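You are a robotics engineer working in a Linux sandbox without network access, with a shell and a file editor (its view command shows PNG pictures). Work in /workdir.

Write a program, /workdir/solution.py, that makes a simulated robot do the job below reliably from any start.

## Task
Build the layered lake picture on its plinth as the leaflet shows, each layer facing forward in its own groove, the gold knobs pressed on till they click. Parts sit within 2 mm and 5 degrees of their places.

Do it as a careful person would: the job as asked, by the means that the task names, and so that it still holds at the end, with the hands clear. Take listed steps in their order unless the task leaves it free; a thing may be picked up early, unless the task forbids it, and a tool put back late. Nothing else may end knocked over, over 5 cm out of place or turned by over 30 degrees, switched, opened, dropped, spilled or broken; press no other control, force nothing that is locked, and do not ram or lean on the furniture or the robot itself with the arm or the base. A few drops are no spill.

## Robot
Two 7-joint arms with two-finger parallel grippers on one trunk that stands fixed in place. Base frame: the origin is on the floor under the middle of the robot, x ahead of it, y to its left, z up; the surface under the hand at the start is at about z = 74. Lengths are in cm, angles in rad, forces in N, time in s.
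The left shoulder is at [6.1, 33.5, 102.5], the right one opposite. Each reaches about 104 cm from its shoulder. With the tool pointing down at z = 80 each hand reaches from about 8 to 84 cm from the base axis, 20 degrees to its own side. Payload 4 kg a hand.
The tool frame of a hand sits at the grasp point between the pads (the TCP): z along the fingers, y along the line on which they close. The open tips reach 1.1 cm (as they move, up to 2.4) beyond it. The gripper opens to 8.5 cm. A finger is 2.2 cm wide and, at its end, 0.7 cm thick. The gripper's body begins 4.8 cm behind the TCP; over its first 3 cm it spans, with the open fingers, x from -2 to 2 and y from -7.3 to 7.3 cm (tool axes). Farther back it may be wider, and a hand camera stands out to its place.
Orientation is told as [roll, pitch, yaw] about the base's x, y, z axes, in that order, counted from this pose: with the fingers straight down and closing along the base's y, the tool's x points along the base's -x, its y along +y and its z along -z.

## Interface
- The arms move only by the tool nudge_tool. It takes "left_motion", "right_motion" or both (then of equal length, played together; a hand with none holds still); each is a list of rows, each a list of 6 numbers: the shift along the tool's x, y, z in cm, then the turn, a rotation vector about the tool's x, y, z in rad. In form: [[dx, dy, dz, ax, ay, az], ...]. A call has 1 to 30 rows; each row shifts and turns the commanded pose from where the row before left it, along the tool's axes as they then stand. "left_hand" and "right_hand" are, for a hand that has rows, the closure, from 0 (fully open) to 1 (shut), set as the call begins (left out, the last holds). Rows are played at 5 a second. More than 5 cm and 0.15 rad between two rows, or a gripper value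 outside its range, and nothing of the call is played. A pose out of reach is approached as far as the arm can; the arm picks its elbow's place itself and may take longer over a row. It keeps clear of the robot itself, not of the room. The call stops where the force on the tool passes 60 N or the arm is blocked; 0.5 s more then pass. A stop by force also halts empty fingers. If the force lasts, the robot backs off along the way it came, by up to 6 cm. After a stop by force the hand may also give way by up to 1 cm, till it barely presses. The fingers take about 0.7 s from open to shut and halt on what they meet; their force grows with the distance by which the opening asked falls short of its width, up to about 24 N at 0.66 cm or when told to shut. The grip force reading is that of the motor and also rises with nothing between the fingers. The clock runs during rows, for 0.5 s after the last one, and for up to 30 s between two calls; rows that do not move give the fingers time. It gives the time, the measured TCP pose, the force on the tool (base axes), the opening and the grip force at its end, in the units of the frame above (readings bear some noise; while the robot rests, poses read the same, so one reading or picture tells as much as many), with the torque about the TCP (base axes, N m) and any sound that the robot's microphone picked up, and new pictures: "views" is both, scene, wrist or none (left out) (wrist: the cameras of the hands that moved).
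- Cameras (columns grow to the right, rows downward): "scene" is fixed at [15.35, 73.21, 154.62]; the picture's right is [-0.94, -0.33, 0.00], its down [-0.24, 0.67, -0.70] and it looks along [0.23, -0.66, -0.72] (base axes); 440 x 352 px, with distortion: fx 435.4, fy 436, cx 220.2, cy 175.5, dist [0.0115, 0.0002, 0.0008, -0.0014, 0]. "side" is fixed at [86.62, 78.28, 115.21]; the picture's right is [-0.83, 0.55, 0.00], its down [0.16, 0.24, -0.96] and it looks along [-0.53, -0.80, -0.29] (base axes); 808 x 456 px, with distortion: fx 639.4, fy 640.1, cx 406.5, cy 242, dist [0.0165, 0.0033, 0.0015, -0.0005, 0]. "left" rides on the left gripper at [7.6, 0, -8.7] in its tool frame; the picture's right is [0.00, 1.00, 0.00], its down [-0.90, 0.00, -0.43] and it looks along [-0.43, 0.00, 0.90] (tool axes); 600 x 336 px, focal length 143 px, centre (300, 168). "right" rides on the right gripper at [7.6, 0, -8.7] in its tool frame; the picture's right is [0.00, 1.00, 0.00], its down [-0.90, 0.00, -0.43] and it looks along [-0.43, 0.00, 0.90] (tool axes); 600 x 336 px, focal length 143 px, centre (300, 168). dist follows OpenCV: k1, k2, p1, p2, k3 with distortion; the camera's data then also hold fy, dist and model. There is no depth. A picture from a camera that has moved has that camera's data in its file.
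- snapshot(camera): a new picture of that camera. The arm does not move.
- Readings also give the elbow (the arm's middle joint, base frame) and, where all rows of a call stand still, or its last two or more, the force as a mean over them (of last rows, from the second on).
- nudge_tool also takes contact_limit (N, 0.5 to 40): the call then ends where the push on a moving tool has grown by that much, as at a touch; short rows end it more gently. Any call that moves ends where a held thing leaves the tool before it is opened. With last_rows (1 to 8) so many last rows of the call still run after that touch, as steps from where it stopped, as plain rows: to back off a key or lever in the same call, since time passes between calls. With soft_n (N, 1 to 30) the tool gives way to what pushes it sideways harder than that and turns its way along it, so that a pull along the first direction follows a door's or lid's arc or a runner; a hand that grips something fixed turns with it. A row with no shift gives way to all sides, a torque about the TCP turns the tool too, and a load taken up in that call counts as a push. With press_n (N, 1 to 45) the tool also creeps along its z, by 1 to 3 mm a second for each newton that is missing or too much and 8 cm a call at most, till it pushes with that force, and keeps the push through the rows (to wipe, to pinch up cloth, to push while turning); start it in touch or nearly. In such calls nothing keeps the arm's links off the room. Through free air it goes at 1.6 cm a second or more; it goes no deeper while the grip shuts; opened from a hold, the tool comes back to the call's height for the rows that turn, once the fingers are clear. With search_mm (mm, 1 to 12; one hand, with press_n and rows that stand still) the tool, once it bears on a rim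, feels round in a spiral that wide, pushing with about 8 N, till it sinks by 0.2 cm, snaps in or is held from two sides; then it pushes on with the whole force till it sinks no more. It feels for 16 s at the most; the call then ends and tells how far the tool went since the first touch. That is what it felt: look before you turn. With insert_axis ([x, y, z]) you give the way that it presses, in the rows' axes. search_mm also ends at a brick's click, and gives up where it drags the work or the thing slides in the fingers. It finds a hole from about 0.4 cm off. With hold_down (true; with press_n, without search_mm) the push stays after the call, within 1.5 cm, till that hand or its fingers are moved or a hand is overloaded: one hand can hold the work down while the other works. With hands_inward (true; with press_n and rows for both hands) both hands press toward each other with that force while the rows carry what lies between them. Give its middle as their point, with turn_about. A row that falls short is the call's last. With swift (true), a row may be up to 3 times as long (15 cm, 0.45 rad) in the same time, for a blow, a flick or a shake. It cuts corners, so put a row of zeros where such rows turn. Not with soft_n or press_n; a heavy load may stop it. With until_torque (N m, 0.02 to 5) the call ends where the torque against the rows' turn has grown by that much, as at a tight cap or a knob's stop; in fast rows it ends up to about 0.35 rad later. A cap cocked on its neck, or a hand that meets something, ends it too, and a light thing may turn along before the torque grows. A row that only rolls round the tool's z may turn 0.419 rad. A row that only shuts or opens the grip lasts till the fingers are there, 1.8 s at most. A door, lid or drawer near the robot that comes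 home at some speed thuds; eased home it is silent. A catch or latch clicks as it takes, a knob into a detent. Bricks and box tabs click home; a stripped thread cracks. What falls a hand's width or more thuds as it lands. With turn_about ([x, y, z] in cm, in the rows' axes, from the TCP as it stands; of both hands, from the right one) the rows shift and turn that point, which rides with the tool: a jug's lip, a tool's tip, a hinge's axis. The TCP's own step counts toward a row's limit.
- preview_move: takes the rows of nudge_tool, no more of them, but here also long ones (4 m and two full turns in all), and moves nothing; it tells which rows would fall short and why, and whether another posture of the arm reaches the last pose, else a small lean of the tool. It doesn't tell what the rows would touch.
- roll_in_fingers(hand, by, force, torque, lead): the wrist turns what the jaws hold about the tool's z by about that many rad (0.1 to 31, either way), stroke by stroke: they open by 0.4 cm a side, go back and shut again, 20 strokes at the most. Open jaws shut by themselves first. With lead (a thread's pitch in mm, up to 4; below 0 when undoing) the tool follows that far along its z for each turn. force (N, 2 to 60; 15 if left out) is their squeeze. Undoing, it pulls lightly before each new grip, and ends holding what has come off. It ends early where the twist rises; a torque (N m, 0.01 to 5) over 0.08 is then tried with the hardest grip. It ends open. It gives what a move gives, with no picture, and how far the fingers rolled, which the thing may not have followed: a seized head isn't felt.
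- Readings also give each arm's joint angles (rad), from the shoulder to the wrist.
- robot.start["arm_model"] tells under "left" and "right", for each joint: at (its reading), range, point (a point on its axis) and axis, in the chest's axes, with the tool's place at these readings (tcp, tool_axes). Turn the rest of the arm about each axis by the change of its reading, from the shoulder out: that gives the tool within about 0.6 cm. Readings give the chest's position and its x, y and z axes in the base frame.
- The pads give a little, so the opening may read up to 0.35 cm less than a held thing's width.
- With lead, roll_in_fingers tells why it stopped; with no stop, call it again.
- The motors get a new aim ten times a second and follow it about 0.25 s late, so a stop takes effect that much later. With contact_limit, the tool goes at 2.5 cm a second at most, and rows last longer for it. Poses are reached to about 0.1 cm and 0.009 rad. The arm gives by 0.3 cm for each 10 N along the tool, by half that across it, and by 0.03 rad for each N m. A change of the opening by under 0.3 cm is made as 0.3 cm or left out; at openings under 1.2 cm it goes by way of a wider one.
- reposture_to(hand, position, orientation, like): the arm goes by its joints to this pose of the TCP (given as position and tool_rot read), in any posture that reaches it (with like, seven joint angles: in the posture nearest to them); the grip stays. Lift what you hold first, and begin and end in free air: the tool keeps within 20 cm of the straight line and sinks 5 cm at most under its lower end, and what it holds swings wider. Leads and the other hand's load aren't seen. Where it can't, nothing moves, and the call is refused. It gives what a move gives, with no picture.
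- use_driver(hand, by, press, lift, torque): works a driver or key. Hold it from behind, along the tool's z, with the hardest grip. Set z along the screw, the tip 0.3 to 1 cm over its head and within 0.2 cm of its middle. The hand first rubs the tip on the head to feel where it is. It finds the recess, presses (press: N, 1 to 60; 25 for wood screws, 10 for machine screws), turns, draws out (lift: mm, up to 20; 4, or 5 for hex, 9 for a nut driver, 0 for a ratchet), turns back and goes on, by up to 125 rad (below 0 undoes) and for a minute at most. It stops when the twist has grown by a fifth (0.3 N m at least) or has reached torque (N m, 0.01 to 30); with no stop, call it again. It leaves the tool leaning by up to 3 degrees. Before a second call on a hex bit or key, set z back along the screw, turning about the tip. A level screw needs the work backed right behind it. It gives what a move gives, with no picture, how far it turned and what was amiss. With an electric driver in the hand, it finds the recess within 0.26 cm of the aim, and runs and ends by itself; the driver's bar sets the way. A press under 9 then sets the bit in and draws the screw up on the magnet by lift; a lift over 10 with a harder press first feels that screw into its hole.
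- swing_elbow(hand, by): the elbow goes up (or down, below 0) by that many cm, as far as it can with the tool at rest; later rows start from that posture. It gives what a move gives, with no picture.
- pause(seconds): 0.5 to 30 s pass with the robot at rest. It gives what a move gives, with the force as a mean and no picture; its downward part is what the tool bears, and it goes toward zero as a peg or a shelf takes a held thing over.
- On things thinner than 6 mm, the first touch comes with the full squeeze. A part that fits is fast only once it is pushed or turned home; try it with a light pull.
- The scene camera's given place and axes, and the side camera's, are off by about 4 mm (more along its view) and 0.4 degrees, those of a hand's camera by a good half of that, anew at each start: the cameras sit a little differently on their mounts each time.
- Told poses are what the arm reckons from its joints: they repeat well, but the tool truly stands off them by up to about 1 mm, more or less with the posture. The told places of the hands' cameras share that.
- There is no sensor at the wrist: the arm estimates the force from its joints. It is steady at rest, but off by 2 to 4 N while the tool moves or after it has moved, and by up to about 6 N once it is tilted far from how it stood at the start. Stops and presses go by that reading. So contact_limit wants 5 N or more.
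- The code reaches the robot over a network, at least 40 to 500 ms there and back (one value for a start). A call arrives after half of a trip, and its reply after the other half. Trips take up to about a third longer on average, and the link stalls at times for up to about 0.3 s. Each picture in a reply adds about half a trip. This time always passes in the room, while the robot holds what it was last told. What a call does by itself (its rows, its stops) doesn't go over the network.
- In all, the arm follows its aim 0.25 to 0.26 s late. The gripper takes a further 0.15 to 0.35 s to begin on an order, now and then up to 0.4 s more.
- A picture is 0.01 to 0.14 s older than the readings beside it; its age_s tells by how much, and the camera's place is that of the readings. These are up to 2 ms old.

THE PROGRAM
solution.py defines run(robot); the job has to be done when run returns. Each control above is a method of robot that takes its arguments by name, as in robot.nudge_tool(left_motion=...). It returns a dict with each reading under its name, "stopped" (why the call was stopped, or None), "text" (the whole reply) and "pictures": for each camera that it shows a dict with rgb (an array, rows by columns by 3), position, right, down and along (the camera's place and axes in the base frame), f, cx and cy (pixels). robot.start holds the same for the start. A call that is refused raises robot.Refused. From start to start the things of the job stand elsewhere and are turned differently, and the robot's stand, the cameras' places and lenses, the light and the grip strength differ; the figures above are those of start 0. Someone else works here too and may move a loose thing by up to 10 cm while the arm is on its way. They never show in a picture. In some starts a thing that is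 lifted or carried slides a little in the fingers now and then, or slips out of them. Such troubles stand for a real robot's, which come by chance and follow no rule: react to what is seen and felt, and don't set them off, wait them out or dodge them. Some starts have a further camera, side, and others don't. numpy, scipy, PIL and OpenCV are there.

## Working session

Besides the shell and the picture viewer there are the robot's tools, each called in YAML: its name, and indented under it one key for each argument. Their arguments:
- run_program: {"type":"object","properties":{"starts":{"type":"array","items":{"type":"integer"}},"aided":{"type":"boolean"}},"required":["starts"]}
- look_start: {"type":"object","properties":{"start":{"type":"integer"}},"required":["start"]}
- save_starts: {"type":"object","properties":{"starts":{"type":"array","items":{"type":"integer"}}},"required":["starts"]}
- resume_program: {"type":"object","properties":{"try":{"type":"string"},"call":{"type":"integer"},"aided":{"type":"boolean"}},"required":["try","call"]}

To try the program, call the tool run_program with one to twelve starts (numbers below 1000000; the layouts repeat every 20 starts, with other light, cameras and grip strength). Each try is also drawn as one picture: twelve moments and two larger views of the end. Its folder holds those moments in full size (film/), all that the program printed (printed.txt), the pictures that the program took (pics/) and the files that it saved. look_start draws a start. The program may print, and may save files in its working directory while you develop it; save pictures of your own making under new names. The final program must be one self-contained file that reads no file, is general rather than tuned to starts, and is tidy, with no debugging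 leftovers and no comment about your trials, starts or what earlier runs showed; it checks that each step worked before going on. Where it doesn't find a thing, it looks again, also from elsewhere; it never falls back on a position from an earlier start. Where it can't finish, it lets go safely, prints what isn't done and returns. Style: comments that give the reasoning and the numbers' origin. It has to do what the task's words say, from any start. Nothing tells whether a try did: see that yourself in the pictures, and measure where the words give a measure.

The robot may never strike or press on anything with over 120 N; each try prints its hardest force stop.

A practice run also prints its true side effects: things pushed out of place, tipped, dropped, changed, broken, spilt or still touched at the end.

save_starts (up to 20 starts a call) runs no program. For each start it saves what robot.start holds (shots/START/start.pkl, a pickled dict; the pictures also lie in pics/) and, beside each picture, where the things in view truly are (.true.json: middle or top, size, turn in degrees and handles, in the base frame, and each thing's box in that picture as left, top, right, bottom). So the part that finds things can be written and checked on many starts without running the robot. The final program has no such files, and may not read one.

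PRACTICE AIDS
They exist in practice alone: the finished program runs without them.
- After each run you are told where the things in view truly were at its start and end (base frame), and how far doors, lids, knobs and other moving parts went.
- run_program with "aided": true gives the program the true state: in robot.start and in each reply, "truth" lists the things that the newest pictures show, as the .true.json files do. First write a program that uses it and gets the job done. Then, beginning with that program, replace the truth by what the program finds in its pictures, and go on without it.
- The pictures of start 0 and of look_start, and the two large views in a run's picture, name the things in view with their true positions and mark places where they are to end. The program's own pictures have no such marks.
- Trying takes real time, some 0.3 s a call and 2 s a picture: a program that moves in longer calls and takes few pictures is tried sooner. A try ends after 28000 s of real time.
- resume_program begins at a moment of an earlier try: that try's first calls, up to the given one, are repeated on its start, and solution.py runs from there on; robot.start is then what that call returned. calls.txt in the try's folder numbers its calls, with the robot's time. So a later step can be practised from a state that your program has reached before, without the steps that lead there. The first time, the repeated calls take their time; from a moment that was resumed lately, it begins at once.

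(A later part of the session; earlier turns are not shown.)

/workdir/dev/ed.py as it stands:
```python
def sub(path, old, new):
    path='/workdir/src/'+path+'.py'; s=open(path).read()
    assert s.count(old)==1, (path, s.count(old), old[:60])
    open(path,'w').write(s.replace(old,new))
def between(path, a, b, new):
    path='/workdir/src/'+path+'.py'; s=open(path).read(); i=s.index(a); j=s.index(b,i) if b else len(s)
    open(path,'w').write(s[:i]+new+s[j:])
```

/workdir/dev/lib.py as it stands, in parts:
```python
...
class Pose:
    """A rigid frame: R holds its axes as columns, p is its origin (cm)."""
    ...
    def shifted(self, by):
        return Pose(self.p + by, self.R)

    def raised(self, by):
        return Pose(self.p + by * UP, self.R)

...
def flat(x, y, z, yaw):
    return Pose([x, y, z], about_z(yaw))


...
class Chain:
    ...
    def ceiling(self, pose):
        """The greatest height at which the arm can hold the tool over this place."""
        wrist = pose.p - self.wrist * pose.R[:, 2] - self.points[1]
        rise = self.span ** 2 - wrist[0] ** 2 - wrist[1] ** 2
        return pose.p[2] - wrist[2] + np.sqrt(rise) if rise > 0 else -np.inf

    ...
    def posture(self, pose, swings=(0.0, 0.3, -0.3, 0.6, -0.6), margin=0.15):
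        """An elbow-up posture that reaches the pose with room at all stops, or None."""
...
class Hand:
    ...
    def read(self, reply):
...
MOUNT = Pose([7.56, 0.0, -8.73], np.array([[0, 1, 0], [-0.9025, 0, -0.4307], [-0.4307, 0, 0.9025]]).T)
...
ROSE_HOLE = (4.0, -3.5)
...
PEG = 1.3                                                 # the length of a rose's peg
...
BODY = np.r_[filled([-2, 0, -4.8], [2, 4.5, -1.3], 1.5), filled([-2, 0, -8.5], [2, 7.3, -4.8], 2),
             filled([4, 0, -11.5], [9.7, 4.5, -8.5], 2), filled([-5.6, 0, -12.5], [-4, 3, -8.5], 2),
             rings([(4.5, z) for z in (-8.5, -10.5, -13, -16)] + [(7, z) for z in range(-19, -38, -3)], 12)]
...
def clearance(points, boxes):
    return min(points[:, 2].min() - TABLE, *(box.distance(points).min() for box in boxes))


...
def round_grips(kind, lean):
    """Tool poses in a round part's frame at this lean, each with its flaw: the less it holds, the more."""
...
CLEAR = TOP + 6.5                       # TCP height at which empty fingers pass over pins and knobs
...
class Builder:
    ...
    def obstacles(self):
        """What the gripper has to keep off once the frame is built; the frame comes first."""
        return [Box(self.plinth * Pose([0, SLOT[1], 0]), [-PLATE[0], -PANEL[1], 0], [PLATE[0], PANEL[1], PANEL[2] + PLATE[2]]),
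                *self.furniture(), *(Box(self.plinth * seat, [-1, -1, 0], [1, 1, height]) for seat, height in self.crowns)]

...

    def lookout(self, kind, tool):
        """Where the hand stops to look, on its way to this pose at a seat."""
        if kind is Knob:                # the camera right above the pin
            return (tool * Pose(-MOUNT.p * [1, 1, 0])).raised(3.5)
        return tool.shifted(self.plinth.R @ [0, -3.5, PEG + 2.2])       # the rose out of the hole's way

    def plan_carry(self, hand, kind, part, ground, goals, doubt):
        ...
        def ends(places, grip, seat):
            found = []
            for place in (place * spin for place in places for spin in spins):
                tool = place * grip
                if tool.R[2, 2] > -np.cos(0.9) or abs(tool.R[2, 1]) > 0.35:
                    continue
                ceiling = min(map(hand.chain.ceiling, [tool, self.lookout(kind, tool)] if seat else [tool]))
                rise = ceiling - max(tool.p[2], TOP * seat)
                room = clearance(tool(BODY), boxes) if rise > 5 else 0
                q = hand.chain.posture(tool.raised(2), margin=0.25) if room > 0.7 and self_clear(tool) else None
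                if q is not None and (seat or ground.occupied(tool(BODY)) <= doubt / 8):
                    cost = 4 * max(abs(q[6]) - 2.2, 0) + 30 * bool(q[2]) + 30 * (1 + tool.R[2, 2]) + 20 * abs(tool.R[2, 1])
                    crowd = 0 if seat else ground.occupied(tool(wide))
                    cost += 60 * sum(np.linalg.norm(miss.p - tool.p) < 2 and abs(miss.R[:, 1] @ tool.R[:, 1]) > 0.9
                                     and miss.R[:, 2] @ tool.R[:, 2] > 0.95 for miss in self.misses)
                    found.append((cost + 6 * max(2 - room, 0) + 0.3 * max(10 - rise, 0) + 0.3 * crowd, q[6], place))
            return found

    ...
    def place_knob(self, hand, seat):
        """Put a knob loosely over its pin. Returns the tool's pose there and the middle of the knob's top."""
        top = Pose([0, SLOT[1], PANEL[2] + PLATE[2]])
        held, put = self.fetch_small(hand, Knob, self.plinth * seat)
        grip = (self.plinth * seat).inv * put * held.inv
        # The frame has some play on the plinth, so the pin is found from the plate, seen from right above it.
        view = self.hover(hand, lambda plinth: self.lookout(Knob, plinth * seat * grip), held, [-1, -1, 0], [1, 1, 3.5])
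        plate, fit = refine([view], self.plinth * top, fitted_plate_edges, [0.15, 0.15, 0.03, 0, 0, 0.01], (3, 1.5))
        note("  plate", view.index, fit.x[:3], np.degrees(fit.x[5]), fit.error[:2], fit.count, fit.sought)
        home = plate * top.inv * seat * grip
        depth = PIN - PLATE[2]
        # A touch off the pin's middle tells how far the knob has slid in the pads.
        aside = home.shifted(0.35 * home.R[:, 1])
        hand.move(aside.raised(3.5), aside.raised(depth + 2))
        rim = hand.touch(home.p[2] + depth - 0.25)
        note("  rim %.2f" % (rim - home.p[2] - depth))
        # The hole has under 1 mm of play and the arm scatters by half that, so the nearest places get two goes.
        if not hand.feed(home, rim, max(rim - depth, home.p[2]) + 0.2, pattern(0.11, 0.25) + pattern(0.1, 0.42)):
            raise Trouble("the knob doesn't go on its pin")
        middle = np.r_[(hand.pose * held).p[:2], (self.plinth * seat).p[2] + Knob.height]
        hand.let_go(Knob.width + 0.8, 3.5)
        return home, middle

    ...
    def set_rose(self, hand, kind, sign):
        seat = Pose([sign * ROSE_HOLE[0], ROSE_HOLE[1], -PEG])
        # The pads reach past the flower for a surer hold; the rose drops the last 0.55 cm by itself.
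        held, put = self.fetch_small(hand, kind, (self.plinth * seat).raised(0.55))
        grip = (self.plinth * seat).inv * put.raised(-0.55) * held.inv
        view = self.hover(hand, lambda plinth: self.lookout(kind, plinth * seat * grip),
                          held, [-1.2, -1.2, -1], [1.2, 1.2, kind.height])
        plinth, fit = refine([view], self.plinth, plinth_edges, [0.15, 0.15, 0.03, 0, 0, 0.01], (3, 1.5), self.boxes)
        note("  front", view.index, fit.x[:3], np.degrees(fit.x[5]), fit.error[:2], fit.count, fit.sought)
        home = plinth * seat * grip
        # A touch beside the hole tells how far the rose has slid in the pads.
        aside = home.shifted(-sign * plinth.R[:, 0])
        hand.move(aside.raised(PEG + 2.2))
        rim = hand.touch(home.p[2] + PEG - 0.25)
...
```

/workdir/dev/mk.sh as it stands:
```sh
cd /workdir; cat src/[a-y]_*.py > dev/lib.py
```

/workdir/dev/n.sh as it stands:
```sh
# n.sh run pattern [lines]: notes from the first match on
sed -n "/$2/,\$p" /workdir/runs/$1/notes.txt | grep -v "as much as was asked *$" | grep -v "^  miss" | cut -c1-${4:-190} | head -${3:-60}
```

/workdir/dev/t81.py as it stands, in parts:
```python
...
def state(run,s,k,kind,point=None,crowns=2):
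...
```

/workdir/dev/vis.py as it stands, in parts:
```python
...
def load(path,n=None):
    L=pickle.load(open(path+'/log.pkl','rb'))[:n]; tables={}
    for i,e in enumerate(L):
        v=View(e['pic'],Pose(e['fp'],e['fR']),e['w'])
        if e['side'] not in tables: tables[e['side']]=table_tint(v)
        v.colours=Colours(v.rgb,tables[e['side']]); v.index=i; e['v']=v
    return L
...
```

```bash
cd /workdir; cat src/g_fallen.py; cat dev/rec.py dev/e9.py; cat dev/t81.py
```

```text
# ---------------------------------------------------------------- fallen parts

X, Y = np.eye(3)[:2]
BACK = Pose([0, 0, -8])         # from a grip to the place from which the hand looks at it
SLACK = 0.5                     # by so much the ground may stop the fingertips short of a grip


def border(box, margin, spacing=2.0):
    """Points round a flat box's two long axes, halfway through it and this far outside it."""
    low, high = np.array(box, float)
    thin = np.argmin(high - low)
    middle, half = (low + high) / 2, np.diag((high - low) / 2 + margin)
    a, b = np.delete(half, thin, 0)
    corners = middle + np.array([a + b, a - b, -a - b, b - a])
    return np.concatenate([np.linspace(p, q, int(np.linalg.norm(q - p) / spacing) + 1, endpoint=False)
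                           for p, q in zip(corners, np.roll(corners, -1, 0))])


class Grip:
    """The tool's pose in a part's frame, the width between the pads, and a cost for what speaks against it."""

    def __init__(self, pose, width, flaw=0.0):
        self.pose, self.width, self.flaw = pose, width, flaw
        self.opening = 1.1 + 1.1 * width

    @property
    def fingers(self):
        """Points through the whole length of the fingers, in the tool's frame."""
        pads = finger_points(self.width, self.opening)
        return np.r_[pads, pads - [0, 0, 1.8]]


def grips_at(point, inward, closing, width, depth, slants):
    """Grips over an edge: the pads' leading corner passes the point by depth."""
    return [Grip(Pose(point + (depth - 1.1 * abs(np.sin(slant))) * inward, np.c_[np.cross(y, inward), y, inward] @ turn([0, slant, 0]))
                 * Pose([0, 0, -finger_reach(width)]), width, 15 + 4 * abs(slant))
            for y in (closing, -closing) for slant in slants]


class Big:
    """A big part. inner points lie on it and outer ones beside it, as it is seen from any side.

    usual holds the grips in which it can be fitted. others(clear) gives those that only serve to hand
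    it over; clear(points) tells whether the pictures show a hole at these points.
    """
    name, box, inner, outer, usual = "", None, None, None, []
    plain = 4                   # so many of the usual grips suit its place in the kit
    rise = 6.0                  # how high over its seat it is held for a look

    @property
    def middle(self):
        return np.mean(self.box, 0)

    @property
    def corners(self):
        return np.array(list(product(*zip(*self.box))))

    def flipped(self, pose, axis):
        return pose * Pose(self.middle, turn(np.pi * axis)) * Pose(-self.middle)

    def on_table(self, pose):
        """The pose, raised if it was measured to reach into the table."""
        return pose.raised(max(TABLE - pose(self.corners)[:, 2].min(), 0))

    def cue(self, view):
        return any_change

    def edges(self, view, pose):
        """The outline of its box: the long edges between a face in sight and one out of sight."""
        eye, ends, edges = pose.inv(view.camera.p), np.array(self.box), []
        for k in np.flatnonzero(ends[1] - ends[0] > 2):
            i, j = (k + 1) % 3, (k + 2) % 3
            for a, b in np.ndindex(2, 2):
                out = (2 * a - 1) * np.eye(3)[i], (2 * b - 1) * np.eye(3)[j]
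                if ((eye - ends[a]) @ out[0] > 0) != ((eye - ends[b]) @ out[1] > 0):
                    line = ends + np.outer([0.3, -0.3], np.eye(3)[k])
                    line[:, i], line[:, j] = ends[a, i], ends[b, j]
                    edges.append(segment(*line, out[0] + out[1], self.cue(view), 0.12, 0.4))
        return edges


class Side(Big):
    name, box = "side", SIDE_BOX
    inner, outer = np.r_[border(box, -0.4), border(box, -1.8)], border(box, 0.7, 1.3)
    # The pads take the panel's back and the ribs, or, where the wrist can't turn so, its narrow ends.
    usual = [Grip(hand_down([RIB / 2, 0, PANEL[2] - 3.0 + finger_reach(width)], yaw), width, 15 * (width > 2))
             for yaw, width in ((np.pi / 2, 1.4), (-np.pi / 2, 1.4), (0, 6.0), (np.pi, 6.0))]

    @staticmethod
    def mask(colours):
        """The teal panel, or pale ribs with dark grooves between them."""
        grooves = ndimage.grey_closing(colours.light, 5) - colours.light > 0.3
        ribbed = ndimage.binary_opening(ndimage.binary_closing(grooves, np.ones((5, 5))), np.ones((7, 7)))
        return ndimage.binary_dilation(ribbed) | colours.teal

    def faced(self, pose, views, _):
        """Of the four ways round, the one with teal on its back and the tenon's wood at its foot."""
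        def share(view, points, mask):
            return view.sample(view.pixels(points), np.float32(mask)).mean() * view.shows(points).all()

        def merit(way):
            back = way([[-PANEL[0], y, z] for y in (-2, -1, 0, 1, 2) for z in (2, 4, 6, 8)])
            tenon = way([[0, y, -0.8] for y in (-1.5, -1.1, 1.1, 1.5)])
            return sum(unit(back.mean(0) - view.camera.p) @ way.R[:, 0] * (2 * share(view, back, view.colours.teal) - 1)
                       * view.shows(back).all() + share(view, tenon, view.colours.dyed(-70, -25, 0.15)) for view in views)

        return max([pose] + [self.flipped(pose, axis) for axis in np.eye(3)], key=merit)

    def others(self, _):
        grips = []
        for z in (1.5, 3.5, 5.5):
            for sign in (-1, 1):
                middle = np.array([RIB / 2, 0, z])
                grips += grips_at(middle + 0.7 * sign * X, -sign * X, Y, 6.0, 1.3, (0, -0.5, 0.5))
                grips += grips_at(middle + PANEL[1] * sign * Y, -sign * Y, X, 1.4, 2.5, (0, -0.5, 0.5))
        return grips


class Layer(Big):
    box, rise = LAYER_BOX, PANEL[2] + 3.5
    # The top bar sits deep in the pads. A lean serves where the rack is too near for the elbow,
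    # and a shift toward the camera's side where something is in the way.
    usual = [Grip(hand_down([-shift * np.cos(yaw), 0, LAYER[2] - depth], yaw, lean) * Pose([0, 0, -finger_reach(0)]), 2 * LAYER[1], 4 * shift)
             for lean, depth, shift in ((0, 2.8, 0), (0.45, 2.1, 0), (0, 2.8, 3.0)) for yaw in (0, np.pi)]

    def __init__(self, name, colour, hues, band):
        """colour is its tint against the table's; up to the height band it is solid."""
        self.name, self.colour, self.hues, self.band = name, colour, hues, band
        self.inner = np.r_[border(self.box, -0.4), [[x, 0, band - 0.5] for x in range(-4, 5, 2)]]
        self.outer = np.array([*border(self.box, 0.4), *([x, 0, 8] for x in range(-4, 5, 2) if band < 8)])

    def unlike(self, seen):
        """How far a tint is from its own; lightness counts less, as it depends on the shade."""
        return np.linalg.norm((seen - self.colour) * [1, 1, 0.3], axis=-1)

    def cue(self, view):
        """Its own colour, so that a bar's inner edge isn't taken for the outer one."""
        return lambda rgb: -self.unlike(tint(rgb) - view.colours.base)

    def mask(self, colours):
        if self.hues:
            return colours.dyed(*self.hues, 0.27)
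        # Grey, and darker than what lies either side of it; a shadow is wider.
        return (colours.strength < 0.2) & (colours.light < np.minimum(ndimage.grey_closing(colours.light, 35) - 0.35, -0.3))

    def faced(self, pose, _, last):
        """A layer falls on its lower edge and topples over that, so its length keeps its way."""
        even = not 1.5 < self.band < 8          # the outline doesn't tell top from bottom
        if pose.R[2, 2] < -0.3 or (even and pose.R[:, 2] @ (UP + 0.05 * (pose(self.middle) - last.p) * [1, 1, 0]) < 0):
            pose = self.flipped(pose, X)
        return pose if pose.R[:, 0] @ last.R[:, 0] > 0 else self.flipped(pose, UP)

    def others(self, clear):
        """By its faces at any edge, or, with one finger through the cut-out, by a bar's two edges."""
        w, t, h = LAYER
        bar = 1.15 if self.band < 1.5 else 0.97
        rims = [(np.array([s * w, 0, z]), -s * X) for s in (-1, 1) for z in np.linspace(1.6, 8.5, 13)]
        rims += [(np.array([x, 0, h / 2 + s * h / 2]), -s * UP) for s in (-1, 1) for x in np.linspace(-5.4, 5.4, 9)]
        grips = []
        for point, inward in rims:
            grips += grips_at(point, inward, Y, 2 * t, 2.1, (0, -0.35, 0.35, -0.7, 0.7, -1.0, 1.0))
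            finger = [point + (bar + a) * inward + b * np.cross(inward, Y) for a in (0.5, 1.1) for b in (-1, -0.3, 0.3, 1)]
            if self.band < 8 and clear(np.array(finger)):
                for sign in (-1, 1):
                    grips += grips_at(point + bar / 2 * inward + sign * t * Y, -sign * Y, inward, bar, 2 * t + 0.3, (0, -0.45, 0.45))
        return grips


# The leaflet's order, from the back to the front.
LAYERS = [Layer("sky layer", (0.48, -0.67, -0.4), (-90, -53), 9.6),
          Layer("mountain layer", (0.2, 0.3, -0.8), (45, 90), 4.8),
          Layer("pines layer", (0.02, -0.03, -1.2), None, 3.9),
          Layer("lake layer", (-0.42, 0.43, -0.7), (120, 153), 3.4),
          Layer("boat layer", (0.85, -0.08, -0.95), (-25, 5), 2.0),
          Layer("reeds layer", (-0.15, -0.55, -0.4), (-140, -100), 1.7),
          Layer("window mount", (-0.27, 0.04, -1.15), (153, 195), 1.1)]


class Plate(Big):
    name, box, plain = "top plate", PLATE_BOX, 2
    inner = np.r_[border(box, -0.35), [[s * 6.0, y, -0.35] for s in (-1, 1) for y in (-1.5, 0, 1.5)]]
    outer = np.r_[border(box, 0.6), [[x, y, -0.35] for x in range(-4, 5, 2) for y in (-1, 1)]]
    # The pads take the long edges, and end 0.6 cm under the plate or on what it lies on.
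    usual = [Grip(hand_down([0, 0, finger_reach(2 * PLATE[1]) - PLATE[2] - under], yaw), 2 * PLATE[1], 1 - under)
             for under in (0.6, 0.1) for yaw in (0, np.pi)]

    @staticmethod
    def mask(colours):
        return colours.wood

    def cue(self, view):
        return lambda rgb: 3 * woodness(rgb)

    def faced(self, pose, *_):
        return pose if pose.R[2, 2] > 0 else self.flipped(pose, X)

    @staticmethod
    def others(_):
        """By its faces, at an end or at a long bar."""
        (x, y, t), slants = PLATE, (0, -0.5, 0.5, -0.9, 0.9)
        rims = [(np.array([s * x, 0, -t / 2]), -s * X) for s in (-1, 1)]
        rims += [(np.array([k * 6.6, s * y, -t / 2]), -s * Y) for s in (-1, 1) for k in (-1, 1)]
        return [grip for point, inward in rims for grip in grips_at(point, inward, UP, t, 2.2, slants)]


def stain(view, kind, boxes):
    """How many pixels each pixel is from the part's colour, below 0 within it; nan where these boxes are seen."""
    pixels = np.indices(view.rgb.shape[:2])[::-1].reshape(2, -1).T
    known = view.shows(view.on_level(pixels, TABLE), boxes, 0.3) & (view.rays(pixels)[:, 2] < -0.2)
    known = known.reshape(view.rgb.shape[:2])
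    mask = ndimage.binary_opening(kind.mask(view.colours) & known, np.ones((2, 2)))
    blobs, _ = ndimage.label(mask)
    mask &= np.bincount(blobs.ravel())[blobs] > 40
    return np.float32(np.where(known, ndimage.distance_transform_edt(~mask) - ndimage.distance_transform_edt(mask), np.nan))


def find_fallen(views, stains, kind, centre, radius):
    """The pose of a big part that lies anyhow, and its cost: 0 is a perfect fit, 0.35 as good as none.

    Many poses are tried, each with one axis level; the best breed, in ever finer steps.
    """
    points, count = np.float32(np.r_[kind.inner, kind.outer] - kind.middle), len(kind.inner)

    def costs(p, R, far):
        world = points @ np.float32(R).transpose(0, 2, 1) + np.float32(p)[:, None]
        total = np.maximum(TABLE - 0.7 - world[..., 2].min(1), 0)
        for view, pixels in zip(views, stains):
            away = view.sample(view.pixels(world), pixels) * np.linalg.norm(p - view.camera.p, axis=1)[:, None] / view.f
            cost = np.c_[np.clip((away[:, :count] + 0.2) / far, 0, 1), np.clip(0.3 - 1.5 * away[:, count:], 0, 0.6)]
            total = total + np.nan_to_num(cost, nan=0.35).mean(1) / len(views)
        return total

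    rng, n, brood = np.random.default_rng(0), 30000, 15
    rolled = np.array([np.roll(np.eye(3), k, 0) for k in range(3)])
    R = Rotation.from_euler("ZX", rng.uniform(-np.pi, np.pi, (n, 2))).as_matrix() @ rolled[rng.integers(3, size=n)]
    p = np.c_[centre[:2] + rng.uniform(-radius, radius, (n, 2)),
              TABLE + rng.exponential(2.0, n) - (R[:, 2] @ points[:count].T).min(1)]
    for size in 2.5 * 0.8 ** np.arange(16):
        cost = costs(p, R, max(1.5 * size, 0.6))
        best = np.repeat(np.argsort(cost)[:250], brood)
        step = size * rng.normal(size=(len(best), 6)) * rng.random((len(best), 1))
        step[::brood] = 0
        p, R = p[best] + step[:, :3], R[best] @ Rotation.from_rotvec(step[:, 3:] / 5).as_matrix()
        R[1::brood] *= [1, -1, -1]          # one of each brood is turned end over end
    return Pose(p[0], R[0]) * Pose(-kind.middle), cost.min()


# ---- development only: keep every picture with the truth beside it
import pickle, sys, os, traceback
np.set_printoptions(suppress=True, precision=2, linewidth=200)
LOG = []
TRUTH = {}
NOTES = open('notes.txt', 'w')
def note(*a):
    print(*a, file=NOTES, flush=True)
class Spy:
    def __init__(self, robot):
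        self.r = robot; self.start = robot.start; self.Refused = robot.Refused; self.n = 0; self.t = 0
        self.keep(robot.start)
    def keep(self, reply):
        self.truth = reply.get('truth') or getattr(self, 'truth', None)
        if 'time_s' in reply and 'left_position' in reply: self.arm = reply
        self.t = reply.get('time_s', self.t)
    def __getattr__(self, name):
        def call(**k):
            if name == 'swing_elbow': note('   before swing', np.array(self.arm[k['hand'] + '_joint angles']))
            reply = getattr(self.r, name)(**k); self.n += 1; self.keep(reply); self.last = reply
            if name != 'snapshot' and name != 'preview_move':
                s = 'left' if 'left_motion' in k or k.get('hand') == 'left' else 'right'
                opts = {a: b for a, b in k.items() if not a.endswith('_motion') and a not in ('position', 'like', 'orientation')}
                if name != 'nudge_tool' or reply['stopped'] or 'reach' in reply['text'] or 'heard' in reply['text'] or 'sound' in reply['text']:
                    extra = [l for l in reply['text'].split('\n') if not l.startswith(('left_', 'right_', 'chest', 'time_s'))]
                    note('   #%d t%.0f' % (self.n, self.t), name[:5], s[0], opts, np.array(reply[s + '_position']), 'F', np.array(reply[s + '_force']), 'w', reply[s + '_gripper_width'], ' | '.join(e.split('; the commanded')[0] for e in extra if 'joints allow' not in e)[:230], np.array(reply[s + '_joint angles']) if name != 'nudge_tool' else '')
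            return reply
        return call
_look = Hand.look
def look(self, *a, **k):
    aim = self.aim
    v = _look(self, *a, **k); r = self.robot.last
    f = sys._getframe(1); tag = f.f_code.co_name + '<' + f.f_back.f_code.co_name
    LOG.append(dict(tag=tag, n=self.robot.n, side=self.side, pic=r['pictures'][self.side], ap=aim.p, aR=aim.R, w=self.width, q=self.q,
                    fp=self.fix.p, fR=self.fix.R, truth=r.get('truth'), t=self.robot.t))
    v.index = len(LOG) - 1
    if 0.1 < self.width and self.origin and r.get('truth'):
        t = min((t for t in r['truth'] if 'board' not in t['name'] and 'plinth' not in t['name']), default=None,
                key=lambda t: np.linalg.norm(np.array(t['centre']) - v.tool([0, 0, {12.9: 4.4, 1.4: 4.1}.get(t['size'][0], 1.8)])))
        if t: note('  ~true in hand', v.index, t['name'], v.tool.inv(t['centre']), 'tilt', t['tilt'])
    return v
Hand.look = look
def save():
    pickle.dump(LOG, open('log.pkl', 'wb'))

def run(robot):
    robot=Spy(robot)
    try: Builder(robot).build()
    except Exception:
        note(traceback.format_exc()[-900:]); print('CRASH')
    finally: save()
exec(open('/workdir/dev/vis.py').read())
def state(run,s,k,kind,point=None,crowns=2):
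    L=load('runs/%s_start%d'%(run,s),k+1); b=scene(s,L,k)
    b.rack_pose=b.rack_board*flat(0,0,0,np.pi/2); b.right.chain.wall=b.board.p[1]-WALL
    b.crowns=[(Pose([g*SLOT[0],SLOT[1],PANEL[2]+PLATE[2]]),2.0) for g in (-1,1)][:crowns]
    side=L[k]['side']; hand=getattr(b,side); hand.q=L[k]['q']; hand.table=L[k]['v'].colours.base
    b.overview=[e['v'] for e in L if 'locate' in e['tag'] and 'look_down' in e['tag']][-1]
    views=[]
    for e in L[::-1]:
        if 'close_looks' not in e['tag']: break
        views.insert(0,e['v'])
    views=views[-3:]
    point=np.array(point); outl=[Outline(v,point,kind,hand.table) for v in views]; pose,cost,lead=pose_small(outl,kind,point)
    gap = LEVELS - lowest(pose, kind); gap = gap[np.abs(gap).argmin()]; pose = pose.raised(gap * (-0.2 < gap < 0.45))
    return b,hand,pose,Ground(views+[b.overview],pose(kind.solid*[1.25,1.25,1])),L
def why(b,hand,kind,goal):
    boxes=b.obstacles(); out={}
    for lean in np.radians([0,15,22.5,30,37.5,45,-15,-22.5,-30,-37.5,-45]):
        grips=round_grips(kind,lean); grip=grips[len(grips)//3][1]; row=''
        for yaw in np.radians(np.arange(0,360,20)):
            tool=goal*flat(0,0,0,yaw)*grip
            ceiling=min(map(hand.chain.ceiling,[tool,b.lookout(kind,tool)])); rise=ceiling-max(tool.p[2],TOP)
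            d=[box.distance(tool(BODY)).min() for box in boxes]; f=max(clearance((goal*flat(0,0,0,yaw)*g)(finger_points(kind.width,kind.width+1.2)),boxes) for _,g in grips)
            row+='%3s'%('r' if rise<=5 else str(int(np.argmin(d))) if min(d)<0.7 else 's' if not self_clear(tool) else 'q' if hand.chain.posture(tool.raised(2),margin=.25) is None else 'f' if f<0.12 else '+')
        print(hand.side,'%4.0f'%np.degrees(lean),row)
if __name__=='__main__':
    b,hand,pose,ground,L=state('031',201,75,GreenRose,[40,-28.8,76.3])
    goal=(b.plinth*Pose([ROSE_HOLE[0],ROSE_HOLE[1],-PEG])).raised(.55); print(goal.p,b.leaflet_x)
    for h in (b.right,b.left): why(b,h,GreenRose,goal)
```

```bash
cd /workdir; cp -r src bak/src_1125; python3 dev/t81.py; cat dev/vis.py; ls runs | tail -14; sh dev/n.sh 031_start201 "==|!!|way" 40 200
```

```text
[59.64  4.93 75.65] 70.0
right    0   r  r  r  0  0  0  0  0  0  0  0  r  r  r  r  r  r  r
right   15   0  0  0  r  r  r  r  r  r  r  r  r  0  0  0  0  0  0
right   22   0  0  0  r  r  r  r  r  r  r  r  r  0  0  0  0  0  0
right   30   0  0  0  r  r  r  r  r  r  r  r  r  0  0  0  0  0  0
right   38   0  0  r  r  r  r  r  r  r  r  r  r  0  0  0  0  0  0
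right   45   0  0  r  r  r  r  r  r  r  r  r  r  0  0  0  0  0  0
right  -15   r  r  r  0  0  0  0  0  0  0  0  0  r  r  r  r  r  r
right  -22   r  r  r  0  0  0  0  0  0  0  0  0  r  r  r  r  r  r
right  -30   r  r  r  0  0  0  0  0  0  0  0  0  r  r  r  r  r  r
right  -38   r  r  r  0  0  0  0  0  0  0  0  r  r  r  r  r  r  r
right  -45   r  r  r  0  0  0  0  0  0  0  0  r  r  r  r  r  r  r
left    0   0  0  0  0  0  0  0  0  0  0  0  0  0  0 16  0  0  0
left   15   0  r  r  r  r  r  r  0  0  0  0  0  0  0  0  0  0  0
left   22   0  r  r  r  r  r  r  r  0  0  0  0  0  0  0  0  0  0
left   30   r  r  r  r  r  r  r  r  0  0  0  0  0  0  0  0  0  0
left   38   r  r  r  r  r  r  r  r  0  0  0  0  0  0  0  0  0  0
left   45   r  r  r  r  r  r  r  r  0  0  0  0  0  0  0  0  0  0
left  -15   0  0  0  0  0  0  0  0  0  0  r  r  r  r  r  r  0  0
left  -22   0  0  0  0  0  0  0  0  0  r  r  r  r  r  r  r  r  0
left  -30   0  0  0  0  0  0  0  0  0  r  r  r  r  r  r  r  r  0
left  -38   0  0  0  0  0  0  0  0  0  r  r  r  r  r  r  r  r  0
left  -45   0  0  0  0  0  0  0  0  0  r  r  r  r  r  r  r  r  0
exec(open('/workdir/dev/lib.py').read())
def note(*a): pass
import pickle,glob,json,sys,time
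np.set_printoptions(suppress=True,precision=2,linewidth=220)
def truth(e,name): return [t for t in e['truth'] if t['name']==name]
def crop(v,c,hw,hh,s=6,gain=1.0,pts=(),gamma=1.0):
    x0,y0=int(c[0]-hw),int(c[1]-hh)
    M=np.array([[1/s,0,x0-.5+.5/s],[0,1/s,y0-.5+.5/s]])
    im=cv2.warpAffine(np.ascontiguousarray(v.rgb[:,:,::-1]),M,(2*hw*s,2*hh*s),flags=cv2.INTER_CUBIC|cv2.WARP_INVERSE_MAP)
    im=(np.clip(im*gain/255,0,1)**gamma*255).astype(np.uint8)
    for P,col in pts:
        for u in np.reshape(P,(-1,2)): cv2.circle(im,(int((u[0]-x0+.5)*s),int((u[1]-y0+.5)*s)),1,col,-1)
    return im
def grid(ims,cols,f='v/a.png'):
    H=max(i.shape[0] for i in ims);W=max(i.shape[1] for i in ims)
    ims=[cv2.copyMakeBorder(i,0,H-i.shape[0],0,W-i.shape[1],0) for i in ims]
    while len(ims)%cols: ims.append(np.zeros_like(ims[0]))
    cv2.imwrite('/workdir/'+f,np.vstack([np.hstack(ims[r:r+cols]) for r in range(0,len(ims),cols)]))
def label(im,t):
    cv2.putText(im,str(t),(3,13),0,0.45,(0,255,255),1); return im
def foundpts(F,i,v,part,cam=None):
    P,n,t=F.found[i]; at=v.pixels(part(P),cam); return [(at,(0,255,0)),(at+n*(t-(at*n).sum(1))[:,None],(0,0,255))]
def load(path,n=None):
    L=pickle.load(open(path+'/log.pkl','rb'))[:n]; tables={}
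    for i,e in enumerate(L):
        v=View(e['pic'],Pose(e['fp'],e['fR']),e['w'])
        if e['side'] not in tables: tables[e['side']]=table_tint(v)
        v.colours=Colours(v.rgb,tables[e['side']]); v.index=i; e['v']=v
    return L
def tpose(e,name,z=None,k=0):
    t=[t for t in e['truth'] if t['name']==name][k]; c=t['centre']
    return flat(c[0],c[1],c[2] if z is None else z,np.radians(t['yaw']))
def builder(s,nlayers=7,plate=False):
    class R: pass
    r=R(); r.start=pickle.load(open(f'/workdir/shots/{int(s)%20}/start.pkl','rb')); b=Builder(r)
    for k in (-1,1):
        slot=flat(k*SLOT[0],SLOT[1],0,np.pi*(k>0)); b.built.append((slot,*SIDE_BOX)); b.marks.append((slot,top_edges))
    for k in range(nlayers): b.built.append((Pose([0,SLOT[1]+GROOVE_PITCH*(3-k),0]),*LAYER_BOX))
    if plate: seat=Pose([0,SLOT[1],PANEL[2]+PLATE[2]]); b.built.append((seat,*PLATE_BOX)); b.marks=[(seat,fitted_plate_edges)]
    return b
def scene(s,L,k,nl=7,plate=True):
    T={}
    for e in L[:k+1]:
        for u in e['truth'] or []: T[u['name']]=u
    b=builder(s,nl,plate); P=lambda n,z: flat(*T[n]['centre'][:2],z,np.radians(T[n]['yaw']))
    b.plinth,b.board,b.rack_board=P('picture plinth',76.4),P('picture frame board',74.8)*flat(0,0,0,np.pi/2),P('picture layer board',74.8)*flat(0,0,0,np.pi/2)
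    b.leaflet_x=b.board.p[0]+16; b.T=T
    return b
029_start15
030_start4
031_start200
031_start201
031_start205
031_start211
031_start214
031_start216
031_start22
031_start302
031_start306
031_start313
031_start315
031_start319
```

```bash
cd /workdir; cat dev/n.sh; ls runs/031_start201; grep -nE "==|!!|way" runs/031_start201/notes.txt | tail -32 | cut -c1-200; python3 - <<'E'
import json,glob
for s in range(20):
    T={}
    for f in glob.glob(f'/workdir/shots/{s}/pics/*.true.json'):
        d=json.load(open(f))
        d=d if isinstance(d,list) else d.get('things',d)
        for t in d: T[t['name']]=t
    p=T['picture plinth']; print(s,p['centre'],p['yaw'],T['picture frame board']['centre'][:2],T['picture layer board']['centre'][:2])
E
```

```text
# n.sh run pattern [lines]: notes from the first match on
sed -n "/$2/,\$p" /workdir/runs/$1/notes.txt | grep -v "as much as was asked *$" | grep -v "^  miss" | cut -c1-${4:-190} | head -${3:-60}
calls.txt
film
film.png
log.pkl
notes.txt
pics
printed.txt
solution.py
43:== set_layer ['sky layer'] left 69 t145
59:== set_layer ['mountain layer'] left 98 t204
72:== set_layer ['pines layer'] left 116 t239
85:== set_layer ['lake layer'] left 134 t274
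98:== set_layer ['boat layer'] left 152 t308
111:== set_layer ['reeds layer'] left 170 t343
124:== set_layer ['window mount'] left 188 t378
137:== set_plate [] right 206 t414
150:!! set_plate the top plate didn't go down over the pins 224 
153:== set_plate [] right 231 t474
167:== set_knob [-1] right 251 t517
169:  way None [52.89 -5.07 86.9 ] lean 15 pick 15 put 15 True [0.4  0.   1.77]
182:== set_knob [1] right 278 t575
184:  way None [55.38  8.6  86.9 ] lean 0 pick 0 put 0 False [0.   0.   1.62]
239:== set_rose ['green rose', 1] right 353 t715
241:!! set_rose the green rose can't be gripped as it lies 359 
242:== set_rose ['green rose', 1] left 361 t758
246:!! set_rose the green rose can't be gripped as it lies 371 
247:== set_rose ['green rose', 1] right 373 t810
249:!! set_rose the green rose can't be gripped as it lies 382 
250:== set_rose ['green rose', 1] left 384 t863
252:!! set_rose the green rose can't be gripped as it lies 393 
253:== set_rose ['green rose', 1] right 395 t914
255:!! set_rose the green rose can't be gripped as it lies 404 
256:== set_rose ['green rose', 1] left 406 t965
258:!! set_rose the green rose can't be gripped as it lies 415 
259:== set_rose ['green rose', 1] right 417 t1017
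261:!! set_rose the green rose can't be gripped as it lies 426 
262:== set_rose ['green rose', 1] left 428 t1070
266:!! set_rose the green rose can't be gripped as it lies 438 
267:== set_rose ['green rose', 1] right 440 t1124
269:!! set_rose the green rose can't be gripped as it lies 449 Traceback (most recent call last):
  File "<stdin>", line 8, in <module>
KeyError: 'picture frame board'
```

```bash
cd /workdir; python3 - <<'E'
import json,glob
for s in range(20):
    T={}
    for f in glob.glob(f'/workdir/shots/{s}/pics/*.true.json'):
        d=json.load(open(f))
        d=d if isinstance(d,list) else d.get('things',d)
        for t in d: T[t['name']]=t
    g=lambda n:T.get(n,{}).get('centre',[0,0])[:2]
    p=T['picture plinth']; print(s,p['centre'][:2],p['yaw'],g('picture frame board'),g('picture layer board'))
E
sed -n 137,238p runs/031_start201/notes.txt | grep -v "^  miss" | cut -c1-170 | head -70
```

```text
0 [31.8, 3.7] 86.0 [0, 0] [38.2, 27.5]
1 [55.5, 1.6] 80.0 [0, 0] [52.8, 28.1]
2 [39.2, 2.7] 52.0 [44.0, -23.5] [0, 0]
3 [38.5, 2.4] 67.0 [0, 0] [44.0, 28.5]
4 [42.7, -3.2] 119.0 [0, 0] [0, 0]
5 [31.9, 0.8] 104.0 [0, 0] [0, 0]
6 [55.6, 3.3] 14.0 [52.6, -23.6] [0, 0]
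7 [42.9, -12.7] 57.0 [0, 0] [44.0, 13.5]
8 [52.0, -2.4] -83.0 [0, 0] [46.8, 23.8]
9 [36.1, -9.3] 95.0 [0, 0] [44.9, 16.3]
10 [35.7, -5.6] 179.0 [0, 0] [0, 0]
11 [37.0, -11.4] 6.0 [0, 0] [37.9, 11.6]
12 [45.9, 1.4] 180.0 [44.0, -23.5] [0, 0]
13 [43.8, 8.6] -26.0 [0, 0] [39.0, 33.5]
14 [50.0, 1.8] 177.0 [54.0, -23.5] [0, 0]
15 [38.6, 9.6] 9.0 [0, 0] [0, 0]
16 [43.0, -7.5] -90.0 [0, 0] [42.8, 16.9]
17 [42.6, 5.9] -75.0 [37.3, -18.8] [0, 0]
18 [48.6, -1.0] 13.0 [0, 0] [49.5, 21.9]
19 [37.3, -7.0] 3.0 [0, 0] [42.5, 17.6]
== set_plate [] right 206 t414
plate 50 [ 54.02 -31.48  76.06] [-0.08 -0.28 -0.24] [ 0.   -0.    0.19] 118 118
  gripped 5.60 27 N [ 0.01  0.01 -0.1 ]
  ~true in hand 51 open top plate [-0.03 -0.07  0.81] tilt 1
  ~true in hand 52 open top plate [0.11 0.05 0.88] tilt 1
  plinth 52 [-0.01  0.41 -0.03] 1.65 [0.02 0.09] 21 30
  ~true in hand 53 open top plate [ 0.11 -0.04  0.89] tilt 1
  plinth 53 [-0.07 -0.5  -0.09] -1.54 [0.01 0.02] 63 86
  held 53 [-0.09 -0.01  0.08] [-0.01 -0.2  -0.14] 84 103
   #222 t449 nudge r {'contact_limit': 6} [54.26  2.02 89.18] F [-0.7  1.5  0. ] w 5.6 stopped in row 5 (right hand): the force on the tool changed by as much as was aske
  plate depth [ 0.06 -0.    1.66]
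   #223 t452 nudge r {'press_n': 12, 'insert_axis': [0.0019999986666669333, -2.168404344971009e-19, 0.9999980000006667], 'search_mm': 3} [54.32  2.05 88.3 ] F [-0.1  0.7 
  plate depth [0.15 0.15 0.73]
!! set_plate the top plate didn't go down over the pins 224 
  ~true in hand 54 open top plate [ 0.15 -0.06  0.77] tilt 7
   #228 t469 nudge r {'contact_limit': 5} [ 54.03 -31.47  77.25] F [-1.7  1.   1.7] w 5.55 stopped in row 12 (right hand): the force on the tool changed by as much as was
== set_plate [] right 231 t474
plate 56 [ 54.01 -31.62  76.07] [-0.09 -0.12 -0.23] [ 0.   -0.    0.29] 118 118
  gripped 5.60 28 N [ 0.07  0.03 -0.09]
  ~true in hand 57 open top plate [-0.09 -0.06  0.93] tilt 0
  ~true in hand 58 open top plate [ 0.07 -0.01  0.83] tilt 1
  plinth 58 [ 0.04  0.54 -0.03] 1.83 [0.02 0.09] 21 30
  ~true in hand 59 open top plate [0.02 0.04 0.88] tilt 0
  plinth 59 [-0.06 -0.53 -0.09] -1.82 [0.01 0.02] 62 86
  held 59 [-0.09 -0.02  0.04] [ 0.24 -0.28  0.1 ] 91 103
   #246 t503 nudge r {'contact_limit': 6} [54.31  2.17 89.21] F [-1.1  1.2  1.5] w 5.6 stopped in row 6 (right hand): the force on the tool changed by as much as was aske
  plate depth [0.12 0.07 1.63]
   #247 t512 nudge r {'press_n': 12, 'insert_axis': [0.003999989333341866, -0.003999957333469865, 0.9999840000853331], 'search_mm': 3} [54.24  1.98 88.23] F [-0.4  0.1  0
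  plate depth [ 0.07  0.02 -0.08]
  plinth 60 [-0.06  0.01 -0.16] -0.13 [0.01 0.01] 222 266
== set_knob [-1] right 251 t517
  small gold knob 63 [ 52.93 -11.48  75.73] [0. 0. 1.] cost 1.12 lead 0.56
  way None [52.89 -5.07 86.9 ] lean 15 pick 15 put 15 True [0.4  0.   1.77]
  before grip [-0.   -0.08 -0.06]
  gripped 1.93 28 N [-0.01  0.01 -0.05]
  ~true in hand 65 gold knob [0.31 0.04 1.71] tilt 1
  ~true in hand 66 gold knob [ 0.27 -0.01  1.65] tilt 1
  plinth 66 [-0.01  0.04 -0.12] 0.05 [0.01 0.01] 216 244
  plate 66 [ 0.12 -0.01 -0.05] 0.03295342318365442 [0.01 0.01] 151 169
  rim 0.01
  fed [0. 0. 0.] [ 0.   -0.12  0.19] 0.92 0.90
   #276 t572 nudge r {'contact_limit': 5} [52.83 -4.55 91.63] F [-1.   0.8  2.8] w 0.0 stopped in row 20 (right hand): the force on the tool changed by as much as was ask
  top 0.19
   #277 t574 nudge r {'press_n': 16, 'insert_axis': [0.2570805518921551, 0.0019327786677492964, 0.9663880453552012]} [52.88 -4.52 91.49] F [-3.2  0.6 14.7] w 0.0 heard: s
  pressed True [-0.02  0.4   1.95]
== set_knob [1] right 278 t575
  small gold knob 69 [ 40.84 -20.22  75.68] [0. 0. 1.] cost 0.90 lead 0.43
  way None [55.38  8.6  86.9 ] lean 0 pick 0 put 0 False [0.   0.   1.62]
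  before grip [ 0.03 -0.13 -0.04]
  gripped 1.88 28 N [ 0.   -0.    0.05]
  ~true in hand 71 gold knob [ 0.03 -0.14  1.51] tilt 0
  ~true in hand 72 gold knob [-0.01 -0.14  1.51] tilt 1
  plinth 72 [-0.11  0.02 -0.11] -0.11 [0.01 0.  ] 220 238
  plate 72 [-0.04  0.   -0.06] 0.0385743557343547 [0.01 0.  ] 170 188
   #295 t611 nudge r {'contact_limit': 5} [55.36  8.23 90.43] F [-1.4  0.6  2.2] w 1.85 stopped in row 23 (right hand): the force on the tool changed by as much as was as
  rim 0.00
   #299 t618 nudge r {'contact_limit': 5} [55.22  8.64 90.44] F [-0.1  1.2  1.8] w 1.85 stopped in row 5 (right hand): the force on the tool changed by as much as was ask
   #301 t622 nudge r {'contact_limit': 5} [55.45  8.58 90.43] F [-0.9  0.6  1.2] w 1.85 stopped in row 5 (right hand): the force on the tool changed by as much as was ask
   #303 t626 nudge r {'contact_limit': 5} [55.28  8.63 90.42] F [-1.9  1.1  1.5] w 1.85 stopped in row 5 (right hand): the force on the tool changed by as much as was ask
   #305 t629 nudge r {'contact_limit': 5} [55.31  8.47 90.41] F [-2.1  1.5  1.4] w 1.85 stopped in row 5 (right hand): the force on the tool changed by as much as was ask
   #307 t633 nudge r {'contact_limit': 5} [55.31  8.68 90.43] F [-1.4  0.7  2.1] w 1.85 stopped in row 5 (right hand): the force on the tool changed by as much as was ask
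   #309 t636 nudge r {'contact_limit': 5} [55.42  8.5  90.43] F [-0.3  0.   1.2] w 1.85 stopped in row 5 (right hand): the force on the tool changed by as much as was ask
   #311 t640 nudge r {'contact_limit': 5} [55.18  8.63 90.44] F [-1.7  0.9  1.6] w 1.85 stopped in row 5 (right hand): the force on the tool changed by as much as was ask
   #313 t644 nudge r {'contact_limit': 5} [55.16  8.46 90.43] F [-0.2  0.8  2.2] w 1.85 stopped in row 5 (right hand): the force on the tool changed by as much as was ask
   #317 t650 nudge r {'contact_limit': 5} [55.52  8.54 90.42] F [-2.9 -0.4  1.3] w 1.85 stopped in row 5 (right hand): the force on the tool changed by as much as was ask
   #319 t654 nudge r {'contact_limit': 5} [55.1   8.57 90.45] F [-0.8  1.7  0.6] w 1.85 stopped in row 5 (right hand): the force on the tool changed by as much as was ask
   #323 t661 nudge r {'contact_limit': 5} [55.32  8.79 90.31] F [-1.7 -0.1  0. ] w 1.85 stopped in row 5 (right hand): the force on the tool changed by as much as was ask
   #325 t665 nudge r {'contact_limit': 5} [55.34  8.4  90.42] F [-1.9  0.2  1.6] w 1.85 stopped in row 6 (right hand): the force on the tool changed by as much as was ask
   #333 t678 nudge r {'contact_limit': 5} [55.5   8.44 90.43] F [-1.4  0.8  2.1] w 1.85 stopped in row 5 (right hand): the force on the tool changed by as much as was ask
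   #337 t685 nudge r {'contact_limit': 5} [55.3   8.56 90.45] F [-0.5  0.4  2.4] w 1.85 stopped in row 5 (right hand): the force on the tool changed by as much as was ask
```

```bash
cd /workdir; sed -n 205,238p runs/031_start201/notes.txt | grep -E "miss|fed|top|pressed" | cut -c1-170 | tail -12; cat > /tmp/e.py <<'E'
exec(open('/workdir/dev/ed.py').read())
sub('o_small','''    def lookout(self, kind, tool):
        """Where the hand stops to look, on its way to this pose at a seat."""
        if kind is Knob:                # the camera right above the pin
            return (tool * Pose(-MOUNT.p * [1, 1, 0])).raised(3.5)
        return tool.shifted(self.plinth.R @ [0, -3.5, PEG + 2.2])       # the rose out of the hole's way
''','''    def lookout(self, hand, kind, tool):
        """Where the hand stops to look, on its way to this pose at a seat."""
        if kind is Knob:                # the camera right above the pin
            return (tool * Pose(-MOUNT.p * [1, 1, 0])).raised(3.5)
        # The rose out of the hole's way: before it, or beside it where the arm is too short for that.
        poses = [tool.shifted(self.plinth.R @ [x, y, PEG + 2.2]) for x, y in ((0, -3.5), (-3, 0), (3, 0))]
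        return max(poses, key=lambda pose: min(hand.chain.ceiling(pose), CLEAR + 2))
''')
sub('o_small','self.lookout(kind, tool)] if seat','self.lookout(hand, kind, tool)] if seat')
sub('o_small','self.lookout(Knob, plinth','self.lookout(hand, Knob, plinth')
sub('o_small','self.lookout(kind, plinth','self.lookout(hand, kind, plinth')
E
python3 /tmp/e.py; sh dev/mk.sh; sed -i 's/b.lookout(kind,tool)/b.lookout(hand,kind,tool)/' dev/t81.py; python3 dev/t81.py
```

```text
   #337 t685 nudge r {'contact_limit': 5} [55.3   8.56 90.45] F [-0.5  0.4  2.4] w 1.85 stopped in row 5 (right hand): the force on the tool changed by as much as was ask
  miss [-0.1  0.   0. ] [-0.04 -0.01  1.12] -0.02
   #339 t689 nudge r {'contact_limit': 5} [55.42  8.58 90.41] F [-1.7  1.6  1.5] w 1.85 stopped in row 5 (right hand): the force on the tool changed by as much as was ask
  miss [0.1 0.  0. ] [0.08 0.01 1.08] 0.02
   #341 t692 nudge r {'contact_limit': 5} [55.29  8.65 90.43] F [-2.   0.5  1.4] w 1.85 stopped in row 5 (right hand): the force on the tool changed by as much as was ask
  miss [-0.05  0.09  0.  ] [-0.05  0.08  1.1 ] 0.00
   #343 t696 nudge r {'contact_limit': 5} [55.32  8.46 90.42] F [-0.9  1.2  1.8] w 1.85 stopped in row 5 (right hand): the force on the tool changed by as much as was ask
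  miss [-0.05 -0.09  0.  ] [-0.02 -0.11  1.09] 0.01
  fed [0.05 0.09 0.  ] [0.02 0.12 0.19] 0.91 0.90
   #351 t712 nudge r {'contact_limit': 5} [55.33  8.72 91.41] F [-2.   1.2  2.3] w 0.0 stopped in row 20 (right hand): the force on the tool changed by as much as was ask
  top 0.14
  pressed True [0.04 0.32 1.96]
[59.64  4.93 75.65] 70.0
right    0   0  0  0  0  0  0  0  0  0  0  0  0  0  0 16  0  0  0
right   15   0  0  0  0  r  r  r  r  r  r  r  0  0  0  0  0  0  0
right   22   0  0  0  r  r  r  r  r  r  r  r  0  0  0  0  0  0  0
right   30   0  0  0  r  r  r  r  r  r  r  r  0  0  0  0  0  0  0
right   38   0  0  0  r  r  r  r  r  r  r  r  r  0  0  0  0  0  0
right   45   0  0  0  r  r  r  r  r  r  r  r  r  0  0  0  0  0  0
right  -15   r  r  0  0  0  0  0  0  0  0  0  0  r  r  r  r  r  r
right  -22   r  r  0  0  0  0  0  0  0  0  0  0  r  r  r  r  r  r
right  -30   r  r  r  0  0  0  0  0  0  0  0  0  r  r  r  r  r  r
right  -38   r  r  r  0  0  0  0  0  0  0  0  0  r  r  r  r  r  r
right  -45   r  r  r  0  0  0  0  0  0  0  0  0  r  r  r  r  r  r
left    0   0  0  0  0  0  0  0  0  0  0  0  0  0  0 16  0  0  0
left   15   0  0  0  0  0  0  0  0  0  0  0  0  0  0  0  0  0  0
left   22   0  0  r  r  r  r  r  0  0  0  0  0  0  0  0  0  0  0
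left   30   0  r  r  r  r  r  r  0  0  0  0  0  0  0  0  0  0  0
left   38   0  r  r  r  r  r  r  r  0  0  0  0  0  0  0  0  0  0
left   45   r  r  r  r  r  r  r  r  0  0  0  0  0  0  0  0  0  0
left  -15   0  0  0  0  0  0  0  0  0  0  0  r  r  r  r  0  0  0
left  -22   0  0  0  0  0  0  0  0  0  0  r  r  r  r  r  r  0  0
left  -30   0  0  0  0  0  0  0  0  0  0  r  r  r  r  r  r  0  0
left  -38   0  0  0  0  0  0  0  0  0  0  r  r  r  r  r  r  r  0
left  -45   0  0  0  0  0  0  0  0  0  r  r  r  r  r  r  r  r  0
```

```bash
cd /workdir; cat > dev/t82.py <<'E'
exec(open('/workdir/dev/t81.py').read().split("if __name__")[0])
b,hand,pose,ground,L=state('031',201,75,GreenRose,[40,-28.8,76.3])
kind=GreenRose
print(b.left.chain.span,b.left.chain.wrist,b.left.chain.points[1])
for sign in (1,-1):
  goal=(b.plinth*Pose([sign*ROSE_HOLE[0],ROSE_HOLE[1],-PEG])).raised(.55); boxes=b.obstacles(); print(goal.p)
  for h in (b.right,b.left):
    out=[]
    for lean in np.radians([0,7.5,15,22.5,30,-7.5,-15,-22.5,-30]):
        grips=round_grips(kind,lean); grip=grips[len(grips)//3][1]
        for yaw in np.radians(np.arange(0,360,10)):
            tool=goal*flat(0,0,0,yaw)*grip
            room=clearance(tool(BODY),boxes)
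            if room>0.3: out.append((round(h.chain.ceiling(tool),1),round(h.chain.ceiling(b.lookout(h,kind,tool)),1),round(np.degrees(lean)),round(np.degrees(tool.yaw)),round(room,2),h.chain.posture(tool.raised(2),margin=.25) is not None))
    print(h.side,sorted(out)[::-1][:9])
E
python3 dev/t82.py | sed 's/np.float64//g'
```

```text
71.16461607053708 30.950027463638868 [  5.89  33.54 102.48]
[59.64  4.93 75.65]
right [(-inf, -inf, 30, -10, (0.59), False), (-inf, -inf, -22, 180, (0.31), False), (-inf, -inf, -22, 170, (0.85), False), (-inf, -inf, -22, 160, (0.85), False), (-inf, -inf, -30, 180, (1.21), False), (-inf, -inf, -30, 170, (1.61), False), (-inf, -inf, -30, 160, (1.19), False), (-inf, -inf, -30, 150, (0.43), False), (-inf, -inf, -30, -170, (0.43), False)]
left [(-inf, -inf, 30, -10, (0.59), False), (-inf, -inf, -22, 180, (0.31), False), (-inf, -inf, -22, 170, (0.85), False), (-inf, -inf, -22, 160, (0.85), False), (-inf, -inf, -30, 180, (1.21), False), (-inf, -inf, -30, 170, (1.61), False), (-inf, -inf, -30, 160, (1.19), False), (-inf, -inf, -30, 150, (0.43), False), (-inf, -inf, -30, -170, (0.43), False)]
[58.25 -2.95 75.65]
right [((89.4), (95.2), -22, 160, (0.31), True), ((87.4), (93.8), -30, 150, (0.43), True), ((80.8), (90.5), -22, 170, (0.85), True), (-inf, (85.3), -22, 180, (0.85), True), (-inf, (83.3), -30, 160, (1.21), False), (-inf, -inf, 30, -10, (0.59), False), (-inf, -inf, -30, 180, (1.19), False), (-inf, -inf, -30, 170, (1.61), False), (-inf, -inf, -30, -170, (0.43), False)]
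left [(-inf, -inf, 30, -10, (0.59), False), (-inf, -inf, -22, 180, (0.85), False), (-inf, -inf, -22, 170, (0.85), False), (-inf, -inf, -22, 160, (0.31), False), (-inf, -inf, -30, 180, (1.19), False), (-inf, -inf, -30, 170, (1.61), False), (-inf, -inf, -30, 160, (1.21), False), (-inf, -inf, -30, 150, (0.43), False), (-inf, -inf, -30, -170, (0.43), False)]
```

```bash
cd /workdir; ls v | head -40; ls start0/pics; ls runs/031_start201/film
```

```text
a.png
b.png
c.png
m0.png
m1.png
m2.png
000_left.json
000_left.png
000_right.json
000_right.png
000_scene.json
000_scene.png
000_side.json
000_side.png
00_0s.png
01_36s.png
02_78s.png
03_122s.png
04_173s.png
05_243s.png
06_385s.png
07_536s.png
08_697s.png
09_861s.png
10_1015s.png
11_1181s.png
```

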